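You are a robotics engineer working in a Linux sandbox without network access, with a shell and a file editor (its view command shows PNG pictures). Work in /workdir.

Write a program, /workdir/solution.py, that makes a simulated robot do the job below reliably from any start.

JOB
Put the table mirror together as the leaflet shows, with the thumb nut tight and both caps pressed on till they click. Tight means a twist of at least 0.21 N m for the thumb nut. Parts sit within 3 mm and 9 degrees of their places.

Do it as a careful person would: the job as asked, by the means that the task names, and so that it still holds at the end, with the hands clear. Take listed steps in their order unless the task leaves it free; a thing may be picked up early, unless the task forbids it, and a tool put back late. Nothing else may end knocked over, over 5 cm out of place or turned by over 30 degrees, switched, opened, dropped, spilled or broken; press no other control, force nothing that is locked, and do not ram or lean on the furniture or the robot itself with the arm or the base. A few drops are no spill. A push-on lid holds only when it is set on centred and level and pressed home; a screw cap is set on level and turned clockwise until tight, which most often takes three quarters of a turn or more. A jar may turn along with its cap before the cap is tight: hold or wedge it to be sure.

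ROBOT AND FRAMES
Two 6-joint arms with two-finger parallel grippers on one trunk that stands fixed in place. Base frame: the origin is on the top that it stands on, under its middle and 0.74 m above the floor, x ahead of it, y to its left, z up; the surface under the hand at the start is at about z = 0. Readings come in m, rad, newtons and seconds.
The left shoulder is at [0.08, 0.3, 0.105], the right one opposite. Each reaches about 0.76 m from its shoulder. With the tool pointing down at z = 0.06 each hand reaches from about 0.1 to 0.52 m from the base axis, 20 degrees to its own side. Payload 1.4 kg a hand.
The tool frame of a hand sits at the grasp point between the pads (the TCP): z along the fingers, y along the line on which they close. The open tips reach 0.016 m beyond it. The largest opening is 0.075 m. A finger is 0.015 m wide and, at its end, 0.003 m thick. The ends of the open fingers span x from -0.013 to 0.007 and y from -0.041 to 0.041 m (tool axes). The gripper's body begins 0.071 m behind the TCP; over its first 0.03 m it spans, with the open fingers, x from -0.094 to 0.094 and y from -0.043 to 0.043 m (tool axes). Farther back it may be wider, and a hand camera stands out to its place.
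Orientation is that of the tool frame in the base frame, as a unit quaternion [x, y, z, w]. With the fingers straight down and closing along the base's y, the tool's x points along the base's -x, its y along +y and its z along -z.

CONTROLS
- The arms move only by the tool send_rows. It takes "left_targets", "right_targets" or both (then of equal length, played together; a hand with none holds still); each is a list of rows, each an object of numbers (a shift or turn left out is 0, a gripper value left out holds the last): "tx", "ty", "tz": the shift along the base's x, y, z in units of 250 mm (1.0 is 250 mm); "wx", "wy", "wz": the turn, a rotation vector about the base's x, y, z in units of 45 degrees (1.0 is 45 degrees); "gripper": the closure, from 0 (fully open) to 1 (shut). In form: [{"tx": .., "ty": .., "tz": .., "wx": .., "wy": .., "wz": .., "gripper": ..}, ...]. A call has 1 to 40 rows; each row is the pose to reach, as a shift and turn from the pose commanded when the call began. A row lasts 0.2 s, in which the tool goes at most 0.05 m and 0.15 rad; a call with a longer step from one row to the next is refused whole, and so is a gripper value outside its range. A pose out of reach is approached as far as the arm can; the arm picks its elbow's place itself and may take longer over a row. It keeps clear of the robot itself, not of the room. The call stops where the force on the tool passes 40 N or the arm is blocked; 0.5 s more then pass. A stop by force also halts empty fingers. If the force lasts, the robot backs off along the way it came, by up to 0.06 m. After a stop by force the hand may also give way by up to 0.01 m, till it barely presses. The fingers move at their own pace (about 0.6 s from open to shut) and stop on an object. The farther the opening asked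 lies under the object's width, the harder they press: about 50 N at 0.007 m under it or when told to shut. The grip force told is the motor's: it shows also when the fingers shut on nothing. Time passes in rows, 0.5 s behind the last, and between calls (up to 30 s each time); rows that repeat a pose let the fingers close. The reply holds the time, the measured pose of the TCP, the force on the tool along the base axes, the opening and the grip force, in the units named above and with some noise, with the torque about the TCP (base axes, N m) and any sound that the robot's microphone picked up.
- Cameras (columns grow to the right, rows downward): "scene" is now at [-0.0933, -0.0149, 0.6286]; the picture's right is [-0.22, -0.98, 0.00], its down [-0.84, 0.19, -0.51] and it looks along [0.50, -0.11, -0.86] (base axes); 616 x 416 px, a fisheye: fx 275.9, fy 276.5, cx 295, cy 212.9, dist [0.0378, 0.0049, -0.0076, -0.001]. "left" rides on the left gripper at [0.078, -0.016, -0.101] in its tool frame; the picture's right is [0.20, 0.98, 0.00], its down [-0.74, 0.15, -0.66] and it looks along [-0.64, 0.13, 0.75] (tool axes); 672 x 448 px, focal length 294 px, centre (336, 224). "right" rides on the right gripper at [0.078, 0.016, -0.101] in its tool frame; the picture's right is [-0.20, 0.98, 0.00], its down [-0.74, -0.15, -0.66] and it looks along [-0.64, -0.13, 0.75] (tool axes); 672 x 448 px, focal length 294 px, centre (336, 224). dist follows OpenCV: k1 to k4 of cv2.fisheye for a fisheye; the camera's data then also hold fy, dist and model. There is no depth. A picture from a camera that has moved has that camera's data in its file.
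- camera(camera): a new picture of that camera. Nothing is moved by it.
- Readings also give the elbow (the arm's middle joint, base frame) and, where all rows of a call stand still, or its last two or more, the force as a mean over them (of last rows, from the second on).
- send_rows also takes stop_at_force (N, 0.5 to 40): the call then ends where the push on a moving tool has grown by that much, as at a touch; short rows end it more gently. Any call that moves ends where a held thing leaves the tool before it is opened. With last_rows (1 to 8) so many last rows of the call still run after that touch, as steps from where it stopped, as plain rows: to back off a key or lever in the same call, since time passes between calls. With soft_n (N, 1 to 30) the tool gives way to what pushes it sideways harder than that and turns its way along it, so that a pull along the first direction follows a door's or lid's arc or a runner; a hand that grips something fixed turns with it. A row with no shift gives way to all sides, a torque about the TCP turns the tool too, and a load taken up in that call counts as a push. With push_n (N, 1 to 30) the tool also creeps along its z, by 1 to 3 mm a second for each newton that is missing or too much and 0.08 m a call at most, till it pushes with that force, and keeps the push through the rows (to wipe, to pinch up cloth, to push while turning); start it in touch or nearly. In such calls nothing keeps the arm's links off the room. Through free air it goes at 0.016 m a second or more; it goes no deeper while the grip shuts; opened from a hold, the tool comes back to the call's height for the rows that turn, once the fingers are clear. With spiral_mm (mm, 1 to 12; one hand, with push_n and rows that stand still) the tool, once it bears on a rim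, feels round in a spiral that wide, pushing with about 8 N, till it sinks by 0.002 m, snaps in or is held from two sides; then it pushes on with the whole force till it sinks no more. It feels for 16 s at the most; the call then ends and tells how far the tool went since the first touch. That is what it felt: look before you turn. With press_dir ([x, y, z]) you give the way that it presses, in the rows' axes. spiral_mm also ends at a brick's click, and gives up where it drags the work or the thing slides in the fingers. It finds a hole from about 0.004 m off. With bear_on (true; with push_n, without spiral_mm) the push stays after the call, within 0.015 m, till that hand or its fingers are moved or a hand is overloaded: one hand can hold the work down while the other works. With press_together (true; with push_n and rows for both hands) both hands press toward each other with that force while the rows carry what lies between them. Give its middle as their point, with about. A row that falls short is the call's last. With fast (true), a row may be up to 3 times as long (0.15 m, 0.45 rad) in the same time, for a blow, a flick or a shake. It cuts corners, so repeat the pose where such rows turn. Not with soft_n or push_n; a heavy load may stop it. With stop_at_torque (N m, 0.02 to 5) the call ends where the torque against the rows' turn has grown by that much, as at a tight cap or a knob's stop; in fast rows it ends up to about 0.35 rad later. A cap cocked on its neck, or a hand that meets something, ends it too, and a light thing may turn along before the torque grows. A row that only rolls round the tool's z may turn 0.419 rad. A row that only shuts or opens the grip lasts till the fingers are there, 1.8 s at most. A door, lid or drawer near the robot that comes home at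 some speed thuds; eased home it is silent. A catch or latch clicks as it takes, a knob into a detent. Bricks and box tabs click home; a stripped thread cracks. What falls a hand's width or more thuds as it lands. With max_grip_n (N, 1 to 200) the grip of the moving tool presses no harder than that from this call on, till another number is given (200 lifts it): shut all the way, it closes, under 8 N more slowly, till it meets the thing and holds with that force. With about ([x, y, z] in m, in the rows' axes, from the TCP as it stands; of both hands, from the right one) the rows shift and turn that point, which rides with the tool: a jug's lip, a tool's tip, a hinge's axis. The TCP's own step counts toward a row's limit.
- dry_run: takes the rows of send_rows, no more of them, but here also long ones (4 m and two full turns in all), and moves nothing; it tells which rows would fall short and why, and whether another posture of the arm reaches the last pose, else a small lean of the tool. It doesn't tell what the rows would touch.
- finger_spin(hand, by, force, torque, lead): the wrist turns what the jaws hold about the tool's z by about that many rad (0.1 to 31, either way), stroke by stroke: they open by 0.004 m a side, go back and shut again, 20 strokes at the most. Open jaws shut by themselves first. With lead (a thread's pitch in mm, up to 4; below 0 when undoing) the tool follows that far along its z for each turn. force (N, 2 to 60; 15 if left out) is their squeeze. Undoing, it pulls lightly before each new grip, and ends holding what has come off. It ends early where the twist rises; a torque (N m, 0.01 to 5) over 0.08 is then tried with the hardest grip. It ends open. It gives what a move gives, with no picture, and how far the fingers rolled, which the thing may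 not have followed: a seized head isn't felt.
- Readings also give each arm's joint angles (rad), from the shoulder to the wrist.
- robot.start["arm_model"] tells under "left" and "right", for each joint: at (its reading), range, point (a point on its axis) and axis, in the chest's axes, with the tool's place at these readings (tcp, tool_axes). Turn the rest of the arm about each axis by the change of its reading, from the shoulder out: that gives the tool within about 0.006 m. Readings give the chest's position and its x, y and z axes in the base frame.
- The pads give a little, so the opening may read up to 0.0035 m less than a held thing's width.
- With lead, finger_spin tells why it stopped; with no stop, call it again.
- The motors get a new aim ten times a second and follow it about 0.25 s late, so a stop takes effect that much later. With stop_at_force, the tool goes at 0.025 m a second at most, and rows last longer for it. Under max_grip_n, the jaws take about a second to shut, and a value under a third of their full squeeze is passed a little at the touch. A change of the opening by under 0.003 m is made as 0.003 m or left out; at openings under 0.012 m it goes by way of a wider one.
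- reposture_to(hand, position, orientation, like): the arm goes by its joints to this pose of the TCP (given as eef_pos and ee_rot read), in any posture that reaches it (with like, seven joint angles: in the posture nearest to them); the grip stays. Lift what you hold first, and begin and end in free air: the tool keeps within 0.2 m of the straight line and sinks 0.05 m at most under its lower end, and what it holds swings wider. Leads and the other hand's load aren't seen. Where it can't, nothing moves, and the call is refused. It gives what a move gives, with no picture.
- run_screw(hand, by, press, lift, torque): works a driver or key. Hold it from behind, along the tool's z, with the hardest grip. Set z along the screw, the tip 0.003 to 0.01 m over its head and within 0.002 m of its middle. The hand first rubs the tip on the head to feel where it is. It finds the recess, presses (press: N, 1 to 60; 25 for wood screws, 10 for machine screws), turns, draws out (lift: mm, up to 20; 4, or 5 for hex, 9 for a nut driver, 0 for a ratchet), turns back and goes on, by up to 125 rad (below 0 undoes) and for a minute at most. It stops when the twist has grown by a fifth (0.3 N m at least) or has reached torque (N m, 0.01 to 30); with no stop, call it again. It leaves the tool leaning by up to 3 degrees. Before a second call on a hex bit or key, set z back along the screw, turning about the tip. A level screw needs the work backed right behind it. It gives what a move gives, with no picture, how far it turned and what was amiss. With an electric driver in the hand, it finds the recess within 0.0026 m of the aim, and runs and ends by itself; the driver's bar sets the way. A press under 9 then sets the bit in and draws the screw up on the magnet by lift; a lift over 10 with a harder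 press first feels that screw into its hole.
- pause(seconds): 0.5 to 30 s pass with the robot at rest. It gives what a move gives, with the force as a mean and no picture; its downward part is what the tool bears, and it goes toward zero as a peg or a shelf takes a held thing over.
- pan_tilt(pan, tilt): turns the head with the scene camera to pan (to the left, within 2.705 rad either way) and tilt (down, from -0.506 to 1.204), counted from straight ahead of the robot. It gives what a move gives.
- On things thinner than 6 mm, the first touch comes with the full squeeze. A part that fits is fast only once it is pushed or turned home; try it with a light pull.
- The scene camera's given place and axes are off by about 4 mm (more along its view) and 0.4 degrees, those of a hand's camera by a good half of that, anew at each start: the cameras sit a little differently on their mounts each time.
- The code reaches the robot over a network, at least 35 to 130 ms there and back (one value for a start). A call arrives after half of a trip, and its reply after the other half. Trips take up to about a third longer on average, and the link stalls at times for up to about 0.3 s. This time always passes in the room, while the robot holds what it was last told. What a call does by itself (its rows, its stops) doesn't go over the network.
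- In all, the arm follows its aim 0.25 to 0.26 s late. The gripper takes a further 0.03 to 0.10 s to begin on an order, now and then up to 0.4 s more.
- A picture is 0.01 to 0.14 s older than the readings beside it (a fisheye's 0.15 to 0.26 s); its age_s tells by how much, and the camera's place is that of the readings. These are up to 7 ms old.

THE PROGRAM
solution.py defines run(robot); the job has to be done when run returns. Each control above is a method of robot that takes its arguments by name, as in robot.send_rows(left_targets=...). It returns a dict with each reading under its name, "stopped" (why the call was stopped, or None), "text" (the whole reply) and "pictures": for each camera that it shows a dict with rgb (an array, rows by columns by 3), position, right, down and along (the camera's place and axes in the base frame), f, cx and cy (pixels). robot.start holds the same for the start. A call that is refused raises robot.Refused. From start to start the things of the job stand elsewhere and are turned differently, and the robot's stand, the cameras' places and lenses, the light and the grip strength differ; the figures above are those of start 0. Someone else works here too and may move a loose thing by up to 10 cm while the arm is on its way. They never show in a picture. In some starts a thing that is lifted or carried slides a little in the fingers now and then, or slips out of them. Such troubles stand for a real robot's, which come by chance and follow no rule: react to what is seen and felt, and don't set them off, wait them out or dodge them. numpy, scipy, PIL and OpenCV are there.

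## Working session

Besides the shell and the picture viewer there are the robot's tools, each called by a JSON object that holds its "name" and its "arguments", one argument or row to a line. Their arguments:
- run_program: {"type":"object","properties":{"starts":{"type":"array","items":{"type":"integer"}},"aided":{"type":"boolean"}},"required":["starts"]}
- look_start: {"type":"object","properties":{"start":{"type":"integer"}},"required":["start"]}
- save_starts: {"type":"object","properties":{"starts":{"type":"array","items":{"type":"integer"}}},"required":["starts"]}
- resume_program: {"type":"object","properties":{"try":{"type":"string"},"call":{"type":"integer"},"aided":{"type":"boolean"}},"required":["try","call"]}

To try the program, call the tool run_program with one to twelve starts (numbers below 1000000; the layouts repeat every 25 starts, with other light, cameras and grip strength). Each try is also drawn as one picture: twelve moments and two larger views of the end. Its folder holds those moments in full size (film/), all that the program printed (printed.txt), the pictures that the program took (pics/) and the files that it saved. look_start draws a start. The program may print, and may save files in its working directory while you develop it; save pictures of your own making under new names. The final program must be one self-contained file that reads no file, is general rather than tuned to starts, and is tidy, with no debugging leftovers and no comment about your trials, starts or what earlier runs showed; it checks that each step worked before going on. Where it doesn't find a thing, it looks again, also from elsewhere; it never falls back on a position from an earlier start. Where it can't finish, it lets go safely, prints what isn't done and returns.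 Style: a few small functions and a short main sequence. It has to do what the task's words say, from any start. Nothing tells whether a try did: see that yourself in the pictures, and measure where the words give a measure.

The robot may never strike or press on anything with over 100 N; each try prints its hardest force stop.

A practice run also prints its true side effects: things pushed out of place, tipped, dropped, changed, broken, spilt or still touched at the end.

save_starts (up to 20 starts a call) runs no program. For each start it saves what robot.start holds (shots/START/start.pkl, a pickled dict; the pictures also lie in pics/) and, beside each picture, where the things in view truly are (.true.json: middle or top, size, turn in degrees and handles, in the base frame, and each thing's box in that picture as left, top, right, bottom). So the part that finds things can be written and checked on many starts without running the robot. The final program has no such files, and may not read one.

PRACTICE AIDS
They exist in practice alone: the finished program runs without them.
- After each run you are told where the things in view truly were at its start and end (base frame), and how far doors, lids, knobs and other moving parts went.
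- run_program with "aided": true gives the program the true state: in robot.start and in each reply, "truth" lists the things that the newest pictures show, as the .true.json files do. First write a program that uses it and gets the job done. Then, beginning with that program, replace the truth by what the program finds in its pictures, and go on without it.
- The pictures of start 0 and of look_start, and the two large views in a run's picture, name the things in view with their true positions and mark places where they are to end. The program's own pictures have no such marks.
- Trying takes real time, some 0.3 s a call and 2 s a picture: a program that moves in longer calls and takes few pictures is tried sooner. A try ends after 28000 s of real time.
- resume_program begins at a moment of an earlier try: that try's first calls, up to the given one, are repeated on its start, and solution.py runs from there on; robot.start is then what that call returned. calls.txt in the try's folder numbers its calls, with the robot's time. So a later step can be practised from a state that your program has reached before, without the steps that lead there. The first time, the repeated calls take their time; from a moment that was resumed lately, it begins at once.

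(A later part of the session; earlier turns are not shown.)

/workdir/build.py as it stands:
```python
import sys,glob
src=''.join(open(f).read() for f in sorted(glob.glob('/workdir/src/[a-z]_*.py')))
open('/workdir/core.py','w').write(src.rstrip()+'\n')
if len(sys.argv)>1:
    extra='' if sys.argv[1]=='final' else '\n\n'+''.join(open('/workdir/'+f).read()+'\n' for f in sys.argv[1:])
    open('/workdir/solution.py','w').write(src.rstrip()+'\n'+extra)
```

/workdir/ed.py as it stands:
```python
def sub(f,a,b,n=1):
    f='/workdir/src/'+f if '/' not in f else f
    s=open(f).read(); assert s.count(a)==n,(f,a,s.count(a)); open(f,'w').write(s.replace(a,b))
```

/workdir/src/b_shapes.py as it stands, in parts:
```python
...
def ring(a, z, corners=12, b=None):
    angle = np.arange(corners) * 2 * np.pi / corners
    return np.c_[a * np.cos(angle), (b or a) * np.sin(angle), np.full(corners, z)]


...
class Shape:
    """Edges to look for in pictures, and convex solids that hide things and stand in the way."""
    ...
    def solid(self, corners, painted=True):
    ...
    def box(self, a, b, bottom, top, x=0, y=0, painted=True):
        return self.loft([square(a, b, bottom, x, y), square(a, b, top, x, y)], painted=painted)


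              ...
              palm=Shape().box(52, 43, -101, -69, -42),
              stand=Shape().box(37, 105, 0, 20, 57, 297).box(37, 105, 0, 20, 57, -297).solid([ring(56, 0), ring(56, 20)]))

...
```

{"name": "run_program", "arguments": {
  "starts": [9,12]
}}

```text
start 9: the program ran to its end; ended at 85 s after 36 calls; force stops 0; side effects: none; picture: runs/023_start9/film.png
truly, at the start (base frame, m): mirror foot middle [0.249, -0.12, 0.044], turned 123.0 degrees; cream column middle [0.105, 0.017, 0.025], turned -8.0 degrees; crossbar middle [0.296, 0.386, 0.016], turned 28.0 degrees; forked post middle [0.396, 0.253, 0.059], turned -90.0 degrees; forked post middle [0.396, 0.187, 0.059], turned -90.0 degrees; round mirror middle [0.396, -0.24, 0.08], turned -90.0 degrees; thumb nut middle [0.348, 0.005, 0.008], turned 11.0 degrees; post cap middle [0.232, -0.307, 0.009], turned 48.0 degrees; leaflet middle [0.61, 0.018, 0.133], turned -92.0 degrees
truly, at the end (base frame, m): mirror foot middle [0.249, -0.12, 0.044], turned 123.0 degrees; cream column middle [0.105, 0.017, 0.025], turned -8.0 degrees; crossbar middle [0.296, 0.386, 0.016], turned 28.0 degrees; forked post middle [0.396, 0.253, 0.059], turned -90.0 degrees; forked post middle [0.396, 0.187, 0.059], turned -90.0 degrees; round mirror middle [0.396, -0.24, 0.08], turned -90.0 degrees; thumb nut middle [0.348, 0.005, 0.008], turned 11.0 degrees; post cap middle [0.232, -0.307, 0.009], turned 48.0 degrees; post cap middle [0.514, -0.254, 0.009], turned 57.0 degrees
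[9] look l hant 0.92/188
[17] look r hant 0.95/181
[18] guess s leaflet 1.27 [0.61 0.02]
[18] guess s foot 1.18 [ 0.25 -0.12]
[18] guess s rack 0.78 [ 0.4  -0.24]
[18] guess s holder 1.05 [0.4  0.22]
[18] guess s crossbar 1.09 [0.3  0.39]
[18] guess s column 1.23 [0.11 0.02]
[18] guess s cap 1 0.96 [ 0.23 -0.31]
[18] guess s cap 2 0 
[18] guess s nut 1.44 [0.35 0.  ]
[18] look s foo 1.00/99 rac 0.78/133 hol 0.79/74 cro 0.82/131 col 0.82/37 !cap1 0.69/36 nut 0.95/28
[19] guess l cap 2 0 
[19] look l cro 0.95/135 hol 0.89/96 pos2 0.69/116 pos1 0.76/98
[20] guess r cap 2 0 
[20] look r rac 0.79/130 foo 1.00/49 mir 0.92/101
[22] guess r cap 2 0 
[22] look r foo 0.98/146 !rac 0.44/75 !mir 0.33/94 !cap1 0.62/87 nut 0.85/76 rac 0.90/78 cap1 0.66/86
[23] guess s cap 2 0 
[23] look s rac 0.74/84 foo 0.83/97 hol 0.80/74 cro 0.85/128 !pos1 0.66/44 !pos2 0.62/46 !mir 0.63/37 col 0.82/37 nut 0.97/28 !cap1 0.67/36
[25] guess r cap 2 0 
[25] look r hol 0.82/136 pos1 0.86/75 pos2 0.88/75 cro 1.00/14 nut 0.91/122
[26] guess s cap 2 0 
[26] look s rac 0.71/43 !foo 0.67/59 hol 0.73/44 cro 0.86/129 !pos2 0.52/30 !mir 0.56/56 col 0.82/37 nut 0.93/28
[29] guess l cap 2 1.17 [ 0.5  -0.26]
[29] look l foo 0.84/118 rac 0.92/120 mir 0.90/91 col 0.79/126 cap2 0.87/77
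[30] look s rac 0.83/68 foo 0.67/70 cro 0.87/28 !mir 0.64/53 col 0.83/36 cap1 0.72/36
[33] look r rac 0.87/127 foo 0.85/113 mir 0.72/82 cap1 0.87/101
[35] look r rac 0.87/47 mir 0.94/80 cap2 0.74/82
[36] CHECKPOINT searched
[36] end 65s

start 12: the program ran to its end; ended at 69 s after 30 calls; force stops 0; side effects: none; picture: runs/023_start12/film.png
truly, at the start (base frame, m): mirror foot middle [0.433, -0.322, 0.044], turned 78.0 degrees; cream column middle [0.122, -0.021, 0.025], turned 166.0 degrees; crossbar middle [0.386, 0.059, 0.016], turned -62.0 degrees; forked post middle [0.243, 0.105, 0.059], turned -45.0 degrees; forked post middle [0.289, 0.059, 0.059], turned -45.0 degrees; round mirror middle [0.591, -0.243, 0.08], turned -45.0 degrees; thumb nut middle [0.63, -0.192, 0.008], turned -99.0 degrees; post cap middle [0.457, -0.163, 0.009], turned 144.0 degrees; post cap middle [0.313, -0.084, 0.009], turned 10.0 degrees; leaflet middle [0.577, 0.097, 0.133], turned -45.0 degrees
truly, at the end (base frame, m): mirror foot middle [0.433, -0.322, 0.044], turned 78.0 degrees; cream column middle [0.122, -0.021, 0.025], turned 166.0 degrees; crossbar middle [0.386, 0.059, 0.016], turned -62.0 degrees; forked post middle [0.243, 0.105, 0.059], turned -45.0 degrees; forked post middle [0.289, 0.059, 0.059], turned -45.0 degrees; round mirror middle [0.591, -0.243, 0.08], turned -45.0 degrees; thumb nut middle [0.63, -0.192, 0.008], turned -99.0 degrees; post cap middle [0.457, -0.163, 0.009], turned 144.0 degrees; post cap middle [0.313, -0.084, 0.009], turned 10.0 degrees; leaflet middle [0.577, 0.097, 0.133], turned -45.0 degrees
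[9] look l hant 0.91/191
[17] look r hant 0.92/186
[18] guess s leaflet 0.87 [0.57 0.09]
[18] guess s foot 1.2 [ 0.43 -0.32]
[18] guess s rack 0.76 [ 0.59 -0.24]
[18] guess s holder 0.99 [0.26 0.08]
[18] guess s crossbar 1.13 [0.39 0.06]
[18] guess s column 1.23 [ 0.12 -0.02]
[18] guess s cap 1 0.98 [ 0.46 -0.16]
[18] guess s cap 2 0.96 [ 0.31 -0.08]
[18] guess s nut 1.12 [ 0.63 -0.19]
[18] look s foo 0.95/77 rac 0.72/117 hol 0.88/78 cro 0.76/122 col 0.78/38 cap1 0.72/33 cap2 0.70/42
[19] look l pos1 0.82/55 cro 0.88/129
[20] look r foo 0.96/170
[22] look r foo 0.84/104 col 0.82/143 cap2 0.89/82 cap1 0.90/77
[24] look r hol 0.82/88 !pos1 0.46/79 cro 0.92/85 pos2 0.82/41 col 0.94/54
[27] look r rac 0.80/146 !foo 0.58/72 mir 0.81/129 nut 0.83/74
[29] look r foo 0.96/178 rac 0.88/156 mir 0.93/107 cap1 0.91/88
[30] CHECKPOINT searched
[30] end 53s
```

```bash
cd /workdir && cat ovs.py; python - <<'E'
import cv2,numpy as np
ims=[cv2.resize(cv2.imread(f),(896,597)) for f in('runs/023_start9/ov_022.jpg','runs/023_start9/ov_029.jpg','runs/023_start12/ov_024.jpg','runs/023_start12/ov_027.jpg')]
cv2.imwrite('/tmp/a.png',np.vstack([np.hstack(ims[:2]),np.hstack(ims[2:])]))
E
```

```text
import sys,glob
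from PIL import Image,ImageDraw
run=glob.glob(f'/workdir/runs/{sys.argv[1]}*')[0]; ns=sys.argv[2].split(','); crop=eval(sys.argv[3]) if len(sys.argv)>3 else (300,150,1044,850); sc=float(sys.argv[4]) if len(sys.argv)>4 else 1
w,h=int((crop[2]-crop[0])*sc),int((crop[3]-crop[1])*sc); nc=max(1,min(len(ns),1600//w))
im=Image.new('RGB',(w*nc,h*((len(ns)-1)//nc+1)))
for k,n in enumerate(ns):
    a=Image.open(f'{run}/ov_{int(n):03d}.jpg').crop(crop).resize((w,h),Image.BICUBIC); ImageDraw.Draw(a).text((3,3),n,fill='yellow'); im.paste(a,(w*(k%nc),h*(k//nc)))
im.save('/tmp/a.png')
```

View /tmp/a.png

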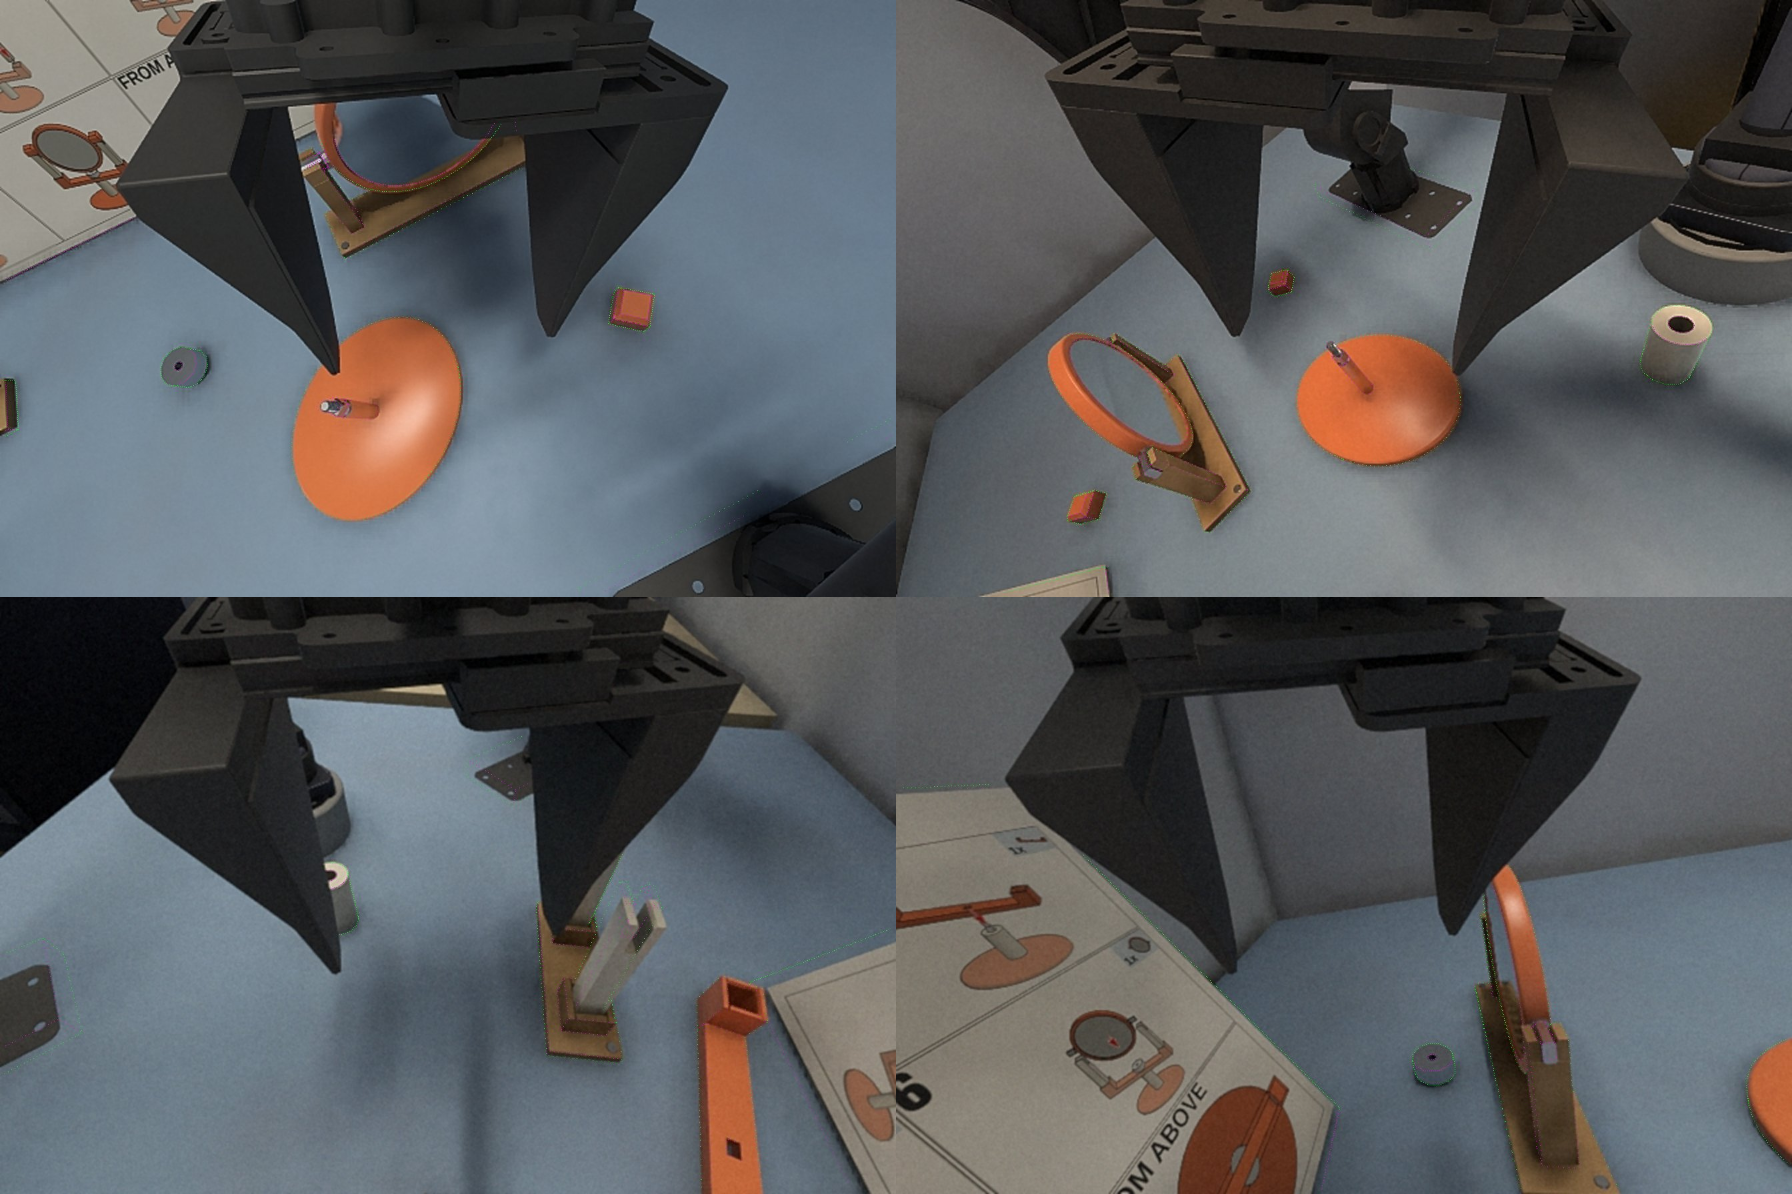

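```bash
cd /workdir && python - <<'E'
from ed import sub
sub('b_shapes.py','''              stand=Shape().box(37, 105, 0, 20, 57, 297).box(37, 105, 0, 20, 57, -297).solid([ring(56, 0), ring(56, 20)]))''',
'''              stand=Shape().box(37, 105, 0, 12, 57, 297).box(37, 105, 0, 12, 57, -297)
              .solid([ring(58, 0), ring(58, 35), ring(45, 70)]))''')
E
python build.py; python build.py dev.py
```

```text
(no output)
```

{"name": "run_program", "arguments": {
  "starts": [0,5]
}}

```text
start 0: the program ran to its end; ended at 1027 s after 518 calls; force stops 0; side effects: none; picture: runs/024_start0/film.png
truly, at the start (base frame, m): mirror foot middle [0.185, -0.196, 0.044], turned -16.0 degrees; cream column middle [0.365, -0.129, 0.025], turned -31.0 degrees; crossbar middle [0.136, 0.051, 0.016], turned -50.0 degrees; forked post middle [0.243, 0.035, 0.059], turned -45.0 degrees; forked post middle [0.289, -0.012, 0.059], turned -45.0 degrees; round mirror middle [0.591, -0.314, 0.08], turned -45.0 degrees; thumb nut middle [0.469, -0.347, 0.008], turned -103.0 degrees; post cap middle [0.487, -0.452, 0.009], turned -33.0 degrees; post cap middle [0.393, -0.305, 0.009], turned -77.0 degrees; leaflet middle [0.563, 0.046, 0.133], turned -47.0 degrees
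truly, at the end (base frame, m): mirror foot middle [0.202, -0.126, 0.044], turned 61.0 degrees; cream column middle [0.201, -0.126, 0.041], turned -28.0 degrees; crossbar middle [0.202, -0.127, 0.082], turned -119.0 degrees; forked post middle [0.158, 0.329, 0.008], turned 61.0 degrees; forked post middle [0.241, -0.057, 0.127], turned -119.0 degrees; round mirror middle [0.591, -0.314, 0.08], turned -45.0 degrees; thumb nut middle [0.202, -0.126, 0.083], turned -25.0 degrees; post cap middle [0.487, -0.452, 0.009], turned -33.0 degrees; post cap middle [0.393, -0.305, 0.009], turned -77.0 degrees
1/68 !cro 0.48/119 rac 0.78/113 pos1 0.69/45 !hol 0.64/123 mir 0.76/78 col 0.93/19 !nut 0.49/33 cap1 0.76/34
[482] look l 
[483] look r cap1 0.82/65
[485] look r foo 0.99/226 cro 0.82/135 pos1 0.81/94 hol 0.89/94 nut 0.84/106
[486] look s !foo 0.62/68 !cro 0.57/120 !pos1 0.64/45 hol 0.66/123 col 1.00/19 !nut 0.48/33 !cap2 0.64/31
[488] guess r cap 2 0.7 [ 0.49 -0.45]
[488] look r rac 0.96/79 mir 0.96/49 !cap2 0.61/88 !cap2 0.62/89 !cap2 0.62/89 !cap2 0.62/89
[489] look s !foo 0.62/67 !cro 0.48/120 rac 0.78/113 !pos1 0.68/45 hol 0.67/123 mir 0.82/78 col 0.89/19 !nut 0.52/33 !cap1 0.71/34 !cap2 0.56/34
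[491] look r foo 0.92/144 rac 0.91/135 cro 0.90/104 hol 0.95/98 mir 0.90/103 col 0.79/89 !nut 0.44/28 cap1 0.74/93 cap2 0.88/98
[492] look s !foo 0.64/67 !cro 0.48/120 !pos1 0.66/45 hol 0.69/123 col 0.89/19 !nut 0.41/33
[494] look r rac 0.91/19 cap2 0.86/105
[495] look s !foo 0.62/67 !cro 0.48/120 rac 0.73/114 !pos1 0.67/45 hol 0.69/123 mir 0.79/78 col 0.98/19 !nut 0.52/33 cap1 0.79/34 !cap2 0.71/31
[497] look r rac 0.88/124 mir 0.78/122 cap2 0.86/127 cap1 0.90/87
[498] look s !foo 0.63/67 !cro 0.46/120 rac 0.74/114 !pos1 0.63/45 hol 0.68/123 mir 0.76/78 col 0.89/19 !nut 0.52/33 cap1 0.76/34 !cap2 0.61/31
[500] look r rac 0.92/13 cap2 0.84/128
[501] look s !foo 0.60/67 !cro 0.48/120 rac 0.71/114 !pos1 0.66/45 hol 0.66/123 mir 0.75/78 col 0.95/19 !nut 0.49/33 cap1 0.79/34 !cap2 0.67/31
[503] look r rac 0.87/162 mir 0.98/104 cap2 0.92/154
[504] look s !foo 0.63/67 !cro 0.45/120 rac 0.75/113 !pos1 0.66/45 hol 0.67/123 mir 0.80/78 col 1.00/19 !nut 0.49/33 cap1 0.73/34 !cap2 0.70/31
[506] look r rac 0.90/120 mir 0.97/84 cap2 0.93/118 cap1 0.88/98
[507] look s !foo 0.62/67 !cro 0.48/121 rac 0.73/113 pos1 0.70/45 hol 0.67/123 mir 0.77/78 col 0.84/19 !nut 0.48/33 !cap1 0.70/34 !cap2 0.71/31
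[509] look r rac 0.90/130 mir 0.95/78 cap2 0.93/101 cap1 0.88/95
[510] look s !foo 0.63/67 !cro 0.48/121 rac 0.72/113 !pos1 0.66/45 hol 0.69/123 mir 0.77/78 col 0.89/19 !nut 0.49/33 cap1 0.76/34 !cap2 0.51/31
[512] look r cap2 0.87/110
[513] look s !foo 0.63/67 !cro 0.48/122 rac 0.74/113 pos1 0.69/45 hol 0.69/123 mir 0.75/78 col 0.89/19 !nut 0.49/33 cap1 0.80/34 !cap2 0.68/31
[515] look r rac 0.92/107 mir 0.87/134 cap2 0.89/104
[516] look s !foo 0.62/67 !cro 0.47/123 rac 0.74/113 !pos1 0.65/45 hol 0.70/123 mir 0.76/78 col 0.89/19 !nut 0.48/33 cap1 0.79/34 !cap2 0.65/31
[518] TROUBLE not found: post 2
trouble: not found: post 2
not done: post 2, mirror, cap 1, cap 2
[518] end 1016s

start 5: the program ran to its end; ended at 1169 s after 634 calls; force stops 0; side effects: none; picture: runs/024_start5/film.png
truly, at the start (base frame, m): mirror foot middle [0.315, 0.068, 0.044], turned 157.0 degrees; cream column middle [0.457, 0.033, 0.025], turned 91.0 degrees; crossbar middle [0.21, 0.377, 0.016], turned 160.0 degrees; forked post middle [0.391, 0.253, 0.059], turned -90.0 degrees; forked post middle [0.396, 0.187, 0.059], turned -90.0 degrees; round mirror middle [0.396, -0.24, 0.08], turned -90.0 degrees; thumb nut middle [0.348, -0.072, 0.008], turned 11.0 degrees; post cap middle [0.323, -0.126, 0.009], turned -134.0 degrees; post cap middle [0.194, 0.116, 0.009], turned -33.0 degrees; leaflet middle [0.636, 0.029, 0.133], turned -92.0 degrees
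truly, at the end (base frame, m): mirror foot middle [0.139, -0.003, 0.044], turned 86.0 degrees; cream column middle [0.14, -0.002, 0.041], turned 31.0 degrees; crossbar middle [0.14, -0.003, 0.082], turned 86.0 degrees; forked post middle [0.134, -0.082, 0.127], turned -94.0 degrees; forked post middle [0.146, 0.077, 0.127], turned -94.0 degrees; round mirror middle [0.14, -0.003, 0.162], turned -94.0 degrees; thumb nut middle [0.139, -0.003, 0.083], turned -146.0 degrees; post cap middle [0.134, -0.082, 0.179], turned -94.0 degrees; post cap middle [0.146, 0.077, 0.179], turned -4.0 degrees
97] steer cap 2 [-0.1 -1.5  1.  -0.4  0.3  0.2]
[599] look l pos2 0.91/107 foo 1.00/102 cro 0.66/210 !mir 0.22/128 cap2 0.78/118 col 0.85/47 nut 0.80/36
[599] steer cap 2 [-0.9  0.8 -0.5  0.1  0.1 -0.1]
[601] look l pos2 0.82/112 foo 1.00/100 cro 0.78/183 !mir 0.31/117 cap2 0.74/118 pos1 0.85/40 col 0.69/46 nut 0.83/34
[601] steer cap 2 [ 2.6 -0.   0.3 -0.  -0.   0.4]
[603] look l pos2 0.90/113 foo 0.99/98 cro 0.79/197 !mir 0.20/117 cap2 0.77/118 col 0.77/46 nut 0.77/37
[603] steer cap 2 [ 0.  -1.1  0.6 -0.  -0.  -0.1]
[605] look l pos2 0.89/109 foo 1.00/101 cro 0.70/211 !mir 0.15/140 cap2 0.70/118 col 0.85/48 nut 0.83/36
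[605] steer cap 2 [-1.9  0.3 -0.5  0.   0.2 -0.2]
[607] look l pos2 0.89/114 foo 1.00/97 cro 0.85/201 !mir 0.30/123 cap2 0.76/118 col 0.83/46 nut 0.86/37
[607] steer cap 2 [-0.  -0.9  0.5 -0.2 -0.2  0.1]
[608] lower 7 [-0.9  0.3  6.4  0.2  0.1  0.1] [0.2, -1.5, 2.7]
[609] lower 3 [-0.9  0.4  2.5  0.3  0.1  0. ] [1.4, -1.5, 2.4]
[610] lower 0 [-0.2  0.1  0.9  0.  -0.1 -0. ] [0.6, -1.3, 2.6]
[611] lower -3 [ 0.6 -1.2  1.  -0.8 -0.7 -0.1] [-0.1, -0.1, 4.3]
[613] look l pos2 0.92/94 foo 1.00/103 cro 0.84/112 !mir 0.57/130 cap2 0.76/118 col 0.72/50 nut 0.85/37
[613] sunk [ 0.1 -0.6  1.8 -1.5 -1.3  0.4]
[616] look l pos2 0.85/145 foo 0.99/93 cro 0.84/204 !mir 0.35/170 pos1 0.89/38 cap2 0.75/148 !col 0.68/44 nut 0.83/31 !cap1 0.46/31
[616] in place? cap 2 [ 0.1  0.   1.6 -0.3  0.7  1.1]
[618] look l pos2 0.96/136 cro 0.92/80 !mir 0.59/106 pos1 0.87/48 cap2 0.70/144 nut 0.83/62 cap1 0.76/34
[618] steer left [ -9.1  -0.5 -11.7   0.3  -0.1   0.1]
[620] look l pos2 0.92/173 foo 1.00/15 cro 0.94/93 !mir 0.44/107 pos1 0.84/49 cap2 0.74/138 col 0.87/15 nut 0.87/66 cap1 0.77/35
[620] steer left [-0.8  0.3  1.3 -0.3  0.6  0.2]
[622] look l pos2 0.94/171 cro 0.94/87 !mir 0.55/106 pos1 0.91/48 cap2 0.73/145 nut 0.81/66 cap1 0.76/34
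[622] steer left [-0.3  1.7 -0.5 -0.3 -0.4 -0.3]
[624] look l pos2 0.92/174 cro 0.91/99 !mir 0.48/106 pos1 0.89/48 cap2 0.72/134 col 0.89/13 nut 0.85/66 cap1 0.74/34
[624] steer left [ 0.3 -0.9 -0.  -0.  -0.2 -0.1]
[626] press 6 [ 0.5 -0.5  1.8  0.3 -0.1  0.2] [0.1, -0.8, 6.7]
[627] press 10 [ 2.9 -0.3  2.   0.2  0.5  0.2] [-1.1, 0.3, 10.0]
[628] press 14 [ 4.1 -0.2  2.5  0.2  0.9  0.3] [-0.1, -0.3, 12.0]
[629] send_rows   heard: snap
[629] press 18 [ 6.3 -0.1  2.8  0.1  1.5  0.4] [-0.8, 1.4, 16.6]
done: cap 2
[632] look l pos2 0.95/127 cro 0.95/75 mir 0.71/107 pos1 0.87/48 cap2 0.76/146 nut 0.79/49 cap1 0.74/37
[634] end 1186s
```

```bash
cd /workdir; ls; wc -l src/*.py
```

```text
ba0.pkl
ba0.py
build.py
cal0.pkl
cal0.py
cal1.py
core.py
dev.py
dump.py
ed.py
exp.py
exp1.py
exp2.py
exp3.py
exp4.py
exp5.py
exp6.py
kin.py
layouts.json
layouts.py
lib0.py
masks.pkl
movs.py
old
ov.py
ovs.py
pics
runs
sheet.py
shots
solution.py
src
src_v1
start0
t_det.py
t_far.py
t_fit.py
t_kp.py
t_nut.py
t_park.py
t_site.py
t_tour.py
t_x.py
vis0.py
x_search.py
   78 src/a_frames.py
  205 src/b_shapes.py
   80 src/c_arm.py
   92 src/d_belief.py
  204 src/e_vision.py
   70 src/f_hand.py
  231 src/g_world.py
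  243 src/h_plan.py
  156 src/i_search.py
  305 src/j_skills.py
   72 src/k_main.py
 1736 total
```

```bash
cd /workdir; cat src/a_frames.py src/b_shapes.py src/c_arm.py
```

```text
"""Puts the table mirror together as its leaflet shows.

The parts are found by colour and then measured by fitting their edges to the pictures. One Kalman
filter holds the parts' poses together with the errors of the arms and cameras, so that a held part
can be steered onto its seat. Lengths are in metres, except where a shape or table says millimetres.
"""
import functools
import itertools
import re

import cv2
import numpy as np
from scipy.sparse.csgraph import dijkstra
from scipy.spatial import ConvexHull
from scipy.spatial.distance import cdist
from scipy.spatial.transform import Rotation

MM, DEG = 1e-3, np.pi / 180
X, Y, Z = np.eye(3)
SIDES = ("left", "right")
inv, norm = np.linalg.inv, np.linalg.norm


class Trouble(Exception):
    """A step did not work out."""


# ---------------------------------------------------------------- frames

def frame(shift=(0, 0, 0), turn=(0, 0, 0)):
    """4 x 4 pose(s) from shift(s) and rotation vector(s)."""
    shift, turn = np.broadcast_arrays(np.asarray(shift, float), np.asarray(turn, float))
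    pose = np.zeros(shift.shape[:-1] + (4, 4))
    pose[..., :3, :3] = Rotation.from_rotvec(turn.reshape(-1, 3).copy()).as_matrix().reshape(shift.shape + (3,))
    pose[..., :3, 3], pose[..., 3, 3] = shift, 1
    return pose


def spin(angle, axis=Z):
    return frame(turn=np.multiply.outer(angle, axis))


def from_axes(origin, axes):
    return frame(origin, Rotation.from_matrix(np.transpose(axes)).as_rotvec())


def camera_pose(picture):
    return from_axes(picture["position"], [picture["right"], picture["down"], picture["along"]])


def unframe(pose):
    """Shift and rotation vector of a pose, as six numbers."""
    return np.r_[pose[:3, 3], Rotation.from_matrix(pose[:3, :3]).as_rotvec()]


def carry(pose, points):
    """Points moved by a pose, or by each of a stack of poses."""
    return points @ np.swapaxes(pose[..., :3, :3], -1, -2) + pose[..., None, :3, 3]


def line(start, end, pace):
    """Poses from just after the start to the end, at most this far apart."""
    step = unframe(inv(start) @ end)
    shares = np.linspace(0, 1, 2 + int(max(norm(step[:3]) / pace, norm(step[3:]) / 0.13)))[1:, None]
    return start @ frame(shares * step[:3], shares * step[3:])


def adjoint(pose):
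    """Turns a small motion given in the pose's own frame into one in the outer frame."""
    turn = pose[:3, :3]
    return np.block([[turn, np.cross(pose[:3, 3], turn.T).T], [np.zeros((3, 3)), turn]])


def spread(shift_mm, turn_deg):
    """Six standard deviations from one or three for the shift and one or three for the turn."""
    return np.r_[np.ones(3) * shift_mm * MM, np.ones(3) * turn_deg * DEG]


# ---------------------------------------------------------------- shapes (millimetres)

def square(a, b, z, x=0, y=0):
    return np.array([[x + a, y + b, z], [x - a, y + b, z], [x - a, y - b, z], [x + a, y - b, z]], float)


def ring(a, z, corners=12, b=None):
    angle = np.arange(corners) * 2 * np.pi / corners
    return np.c_[a * np.cos(angle), (b or a) * np.sin(angle), np.full(corners, z)]


def skin(corners, spacing):
    """Points about this far apart all over the convex hull of the corners."""
    points = []
    for a, b, c in corners[ConvexHull(corners).simplices]:
        steps = np.linspace(0, 1, int(max(norm(b - a), norm(c - a), norm(c - b)) / spacing) + 2)
        s, t = np.meshgrid(steps, steps)
        points.append((a + s[..., None] * (b - a) + t[..., None] * (c - a))[s + t < 1.001])
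    points = np.vstack([corners] + points)
    return points[np.unique(np.round(points / spacing), axis=0, return_index=True)[1]]


class Shape:
    """Edges to look for in pictures, and convex solids that hide things and stand in the way."""

    def __init__(self, colour=None, symmetry=2):
        self.colour, self.symmetry = colour, symmetry
        self.edges, self.faces = np.zeros((0, 2, 3)), np.zeros((0, 2, 3))
        self.painted = np.zeros(0, bool)
        self.solids, self.points, self.paint = [], np.zeros((0, 3)), np.zeros((0, 3))

    def hull(self):
        corners = self.paint[ConvexHull(self.paint.round(4), qhull_options="QJ").vertices]
        return corners[::len(corners) // 60 + 1]

    @property
    def radius(self):
        return norm(self.paint[:, :2], axis=1).max()

    @property
    def grain(self):
        """How finely the thing's place is searched."""
        return max(4 * MM, self.radius / 12)

    def lines(self, starts, ends, faces=0, painted=True):
        """Edges; one with the normals of two faces shows only where it is the outline."""
        edges = np.stack([starts, ends], 1) * MM
        self.edges = np.r_[self.edges, edges]
        self.faces = np.r_[self.faces, np.zeros_like(edges) + faces]
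        self.painted = np.r_[self.painted, [painted] * len(edges)]
        return self

    def loop(self, corners, faces=0, painted=True):
        return self.lines(corners, np.roll(corners, -1, 0), faces, painted)

    def solid(self, corners, painted=True):
        corners = np.reshape(corners, (-1, 3)) * MM
        planes = np.unique(ConvexHull(corners).equations.round(6), axis=0)
        self.solids.append((planes, corners))
        points = skin(corners, 3 * MM)
        self.points = np.r_[self.points, points]
        self.paint = np.r_[self.paint, points] if painted else self.paint
        return self

    def loft(self, loops, rounded=False, rims=None, solid=True, painted=True):
        """A body through a stack of loops; of a rounded one, only the listed rims are sharp."""
        loops = np.array(loops, float)
        sides = np.cross(np.roll(loops[:-1], -1, 1) - loops[:-1], loops[1:] - loops[:-1])
        lid = np.cross(loops[0], np.roll(loops[0], -1, 0)).sum(0) + 0 * sides[:1]
        normals = np.r_[-lid, sides, lid]
        for k, loop in enumerate(loops):
            self.loop(loop, 0 if rims is None or k in rims else np.stack(normals[k:k + 2], 1), painted)
            if k:
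                self.lines(loops[k - 1], loop, np.stack([np.roll(normals[k], 1, 0), normals[k]], 1) * rounded, painted)
        return self.solid(loops, painted) if solid else self

    def box(self, a, b, bottom, top, x=0, y=0, painted=True):
        return self.loft([square(a, b, bottom, x, y), square(a, b, top, x, y)], painted=painted)


def foot_shape():
    profile = (0.985, 0), (1, 7.2), (0.985, 9.2), (0.6, 13.8), (0.1, 15.7)
    shape = Shape("orange").loft([ring(71.3 * k, z, 48, 55 * k) for k, z in profile], True, [0])
    shape.loft([ring(5, 15.7, 16), ring(5, 64.5, 16)], True, painted=False)
    shape.box(3.6, 3.6, 64.5, 74.5, painted=False)
    return shape.loft([ring(2.9, 74.5), ring(2.9, 86), ring(1.9, 87)], True, [], painted=False)


def crossbar_shape():
    shape = Shape("orange").box(68.5, 11.5, 0, 9.5).loop(square(3.8, 3.8, 9.5))
    for x in (-80, 80):
        shape.box(11.5, 11.5, 0, 31.5, x).loop(square(8.6, 8.6, 31.5, x))
    return shape


def fork(shape, x, length, width, bottom, floor, top):
    """Adds an upright with a bevelled slot along x."""
    prong = np.array([(width, bottom), (width, top), (4.8, top), (3.3, top - 1.5), (3.3, floor)])
    ends = x - length, x + length
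    shape.loft([np.c_[np.full(10, end), np.r_[prong, prong[::-1] * [-1, 1]]] for end in ends], solid=False)
    for sign in (-1, 1):
        shape.solid([np.c_[np.full(5, end), prong * [sign, 1]] for end in ends])
    return shape.solid([square(length, width, z, x) for z in (bottom, floor)])


def mirror_shape():
    def circle(radius, y):
        return ring(radius, y, 48)[:, [0, 2, 1]]
    shape = Shape("orange")
    shape.loft([circle(66.3, -6.3), circle(67.3, -5.3), circle(67.3, 5.3), circle(66.3, 6.3)], True, [])
    shape.paint = shape.paint[norm(shape.paint[:, ::2], axis=1) > 61 * MM]
    tab = np.array([(3, 4), (2, 5), (-2, 5), (-3, 4), (-3, -4), (-2, -5), (2, -5), (3, -4)])
    for sign in (-1, 1):
        shape.loop(circle(60, 6.3 * sign)).loft([np.c_[np.full(8, x * sign), tab] for x in (71, 87)], painted=False)
        shape.solid([ring(6, x * sign)[:, ::-1] for x in (66, 70)], painted=False)
    return shape


def holder_shape():
    shape = Shape("wood").box(60, 22, 0, 7)
    for x in (-33, 33):
        shape.box(13.5, 13.5, 7, 25.5, x)
    return shape


def rack_shape():
    shape = Shape("wood").box(100, 22, 0, 7)
    for x in (-80, 80):
        fork(shape, x, 6, 8.7, 7, 75, 86)
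    return shape


def leaflet_shape():
    front = np.array([[210.4, -96.3, 4.9], [210.4, 54.3, 265.2], [-210.4, 54.3, 265.2], [-210.4, -96.3, 4.9]])
    shape = Shape("paper", 1).loop(front).solid(np.r_[front, square(210.4, 96, 0)])
    shape.paint = shape.paint[shape.paint @ [0, -0.866, 0.5] > 83 * MM]
    return shape


SHAPES = {
    "foot": foot_shape(),
    "column": Shape("cream", 12).loft([ring(13.2, 0), ring(13.2, 50)], True).loop(ring(5.5, 50)),
    "crossbar": crossbar_shape(),
    "nut": Shape("grey", 12).loft([ring(15, 3), ring(15, 15)], True).loop(ring(3, 15)).solid([ring(8, 0), ring(8, 3)]),
    "post": fork(Shape("cream"), 0, 8, 8, 0, 80, 102),
    "mirror": mirror_shape(),
    "cap": Shape("orange", 4).loft([square(11.4, 11.4, 0), square(11.4, 11.4, 13.5), square(8.35, 8.35, 18)]),
    "holder": holder_shape(),
    "rack": rack_shape(),
    "leaflet": leaflet_shape(),
}

# Sections of a finger from its tip to its root: z, x of its two edges, thickness.
FINGER = np.array([(14.7, -3, 6.7, 2.2), (8, -11.4, 7, 3.3), (-10, -24.4, 7, 6.5), (-22, -33, 7, 10.9),
                   (-50, -64, 7, 22.6), (-71, -94, 10, 27)])
FINGER_LOOPS = np.array([[(a, 0, z), (b, 0, z), (b, t, z), (a, t, z)] for z, a, b, t in FINGER])
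OPEN = 74.9 * MM


def finger_shape():
    """One finger with its pad in the plane y = 0."""
    shape = Shape()
    for k in range(len(FINGER) - 1):
        shape.solid(FINGER_LOOPS[k:k + 2])
    return shape


def open_hand_shape():
    """The outline of the open fingers, which tells where the hand's camera truly sits."""
    shape = Shape()
    for line in ([(7, 22.6, -50), (7, 10.9, -22), (7, 6.5, -10), (7, 3.1, 9)],
                 [(6.7, 2.2, 14), (6.7, 0.2, 14)], [(4, 0, 14.7), (-3, 0, 14.7)],
                 [(-11.4, 0, 8), (-24.4, 0, -10), (-38.5, 0, -30)]):
        for sign in (-1, 1):
            corners = (np.array(line) + Y * OPEN / MM / 2) * [1, sign, 1]
            shape.lines(corners[:-1], corners[1:])
    return shape


SHAPES.update(finger=finger_shape(), hand=open_hand_shape(),
              palm=Shape().box(52, 43, -101, -69, -42),
              stand=Shape().box(37, 105, 0, 12, 57, 297).box(37, 105, 0, 12, 57, -297)
              .solid([ring(58, 0), ring(58, 35), ring(45, 70)]))


def kind(name):
    return name.split()[0]


def shape_of(name):
    return SHAPES[kind(name)]


def turns(name):
    """The turns about its upright axis that leave a thing looking the same."""
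    return spin(np.arange(shape_of(name).symmetry) * 2 * np.pi / shape_of(name).symmetry)


def turned_like(pose, model, name):
    """The pose, turned as nearly like the model as the thing's symmetry allows."""
    poses = pose @ turns(name)
    return poses[np.argmax(poses[:, :3, 0] @ model[:3, 0])]


# ---------------------------------------------------------------- arm

class Linkage:
    """Forward and inverse kinematics of one arm, for single postures or stacks of them."""

    SQUARE = np.array([0, 0, 1, 1, 1, 0]) * np.pi / 2  # upper arm upright, tool straight down

    def __init__(self, start, side):
        model = start["arm_model"][side]
        self.used = [j for j, axis in enumerate(model["axis"]) if any(axis)]
        self.zero, self.limits, pivots, axes = (
            np.array(model[key], float)[self.used] for key in ("at", "range", "point", "axis"))
        self.pivots, self.axes = pivots + start["chest position"], axes / norm(axes, axis=1)[:, None]
        self.start_tool = from_axes(np.add(model["tcp"], start["chest position"]), model["tool_axes"])
        links = self.links(self.SQUARE)
        self.pivots = carry(links, self.pivots[:, None])[:, 0]
        self.pivots[:, 1] = self.pivots[0, 1]
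        self.pivots[4:] = self.pivots[5, 0], self.pivots[0, 1], self.pivots[4, 2]
        self.axes = np.round(links[:, :3, :3] @ self.axes[..., None])[..., 0]
        self.tool = frame((links[5] @ self.start_tool)[:3, 3], np.pi * Y)
        self.zero, self.drag = self.SQUARE, np.ones(6)
        self.limits[2, 0] = 0.35  # a little short of the stretched elbow

    def links(self, q):
        """How each link has moved from where it is in the square posture."""
        links = frame(turn=self.axes * (q - self.zero)[..., None])
        links[..., :3, 3] = self.pivots - (links[..., :3, :3] @ self.pivots[..., None])[..., 0]
        for j in range(1, 6):
            links[..., j, :, :] = links[..., j - 1, :, :] @ links[..., j, :, :]
        return links

    def forward(self, q):
        return self.links(q)[..., 5, :, :] @ self.tool

    def inverse(self, tool):
        """Joint angles for tool pose(s); beyond reach they lie outside the joints' ranges."""
        moved = tool @ inv(self.tool)
        wrist = carry(moved, self.pivots[5:])[..., 0, :] - self.pivots[0]
        heading = np.arctan2(wrist[..., 1], wrist[..., 0])
        m = spin(-heading) @ moved
        pitch = np.arctan2(m[..., 0, 2], m[..., 2, 2])
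        in_plane = (self.pivots - self.pivots[0]) @ [1j, 0, 1]
        upper, fore, drop = np.diff(in_plane[1:5])
        span = wrist[..., 2] + 1j * norm(wrist[..., :2], axis=-1) - drop * np.exp(1j * pitch) - in_plane[1]
        cosine = (abs(span) ** 2 - abs(upper) ** 2 - abs(fore) ** 2) / (2 * abs(upper * fore))
        elbow = np.arccos(np.clip(cosine, -1, 1)) - np.angle(fore / upper)
        shoulder = np.angle(span / (upper + fore * np.exp(1j * elbow)))
        angles = np.stack([heading, shoulder, elbow, pitch - shoulder - elbow,
                           np.arcsin(np.clip(-m[..., 1, 2], -1, 1)), np.arctan2(m[..., 1, 0], m[..., 1, 1])], -1)
        return self.zero + angles * self.axes.sum(1)

    def leeway(self, q):
        return np.minimum(q - self.limits[:, 0], self.limits[:, 1] - q).min(-1)

    def jacobian(self, q):
        """Motion of the tool, in its own frame, for a turn of each joint."""
        links = inv(self.forward(q)) @ self.links(q)
        axes = (links[:, :3, :3] @ self.axes[..., None])[..., 0]
        return np.c_[np.cross(carry(links, self.pivots[:, None])[:, 0], axes), axes].T

    def gravity(self, q):
        """Torque of the arm's own weight about each joint."""
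        links, p = self.links(q), self.pivots
        centres = np.array([p[0], (p[1] + p[2]) / 2, (p[2] + p[3]) / 2, p[3], p[4], p[5] - [0.009, 0, 0.076]])
        weights = 9.81 * np.array([0, 1.5, 1, 0.45, 0.4, 0.7])[:, None]
        centres, pivots = (carry(links, x[:, None])[..., 0, :] for x in (centres, p))
        arms = np.flip(np.cumsum(np.flip(weights * centres, -2), -2), -2) - np.cumsum(weights[::-1], 0)[::-1] * pivots
        return ((links[..., :3, :3] @ self.axes[..., None])[..., 0] * np.cross(arms, -Z)).sum(-1)

    def give(self, q, force):
        """How far beyond a posture the joints must aim for the pads to push down with this force."""
        push = self.forward(q)[2, :3] * -force
        return self.jacobian(q).T @ np.r_[push, np.cross(Z * 8 * MM, push)] / [80, 80, 80, 10, 10, 10]

    def friction(self, q):
        """How far each joint trails its aim."""
        load = np.array([0, 2, 1.5, 8, 0, 0]) * abs(self.gravity(q))
        return self.drag * (np.array([5, 5, 6, 9, 10, 10]) + load) * 1e-3
```

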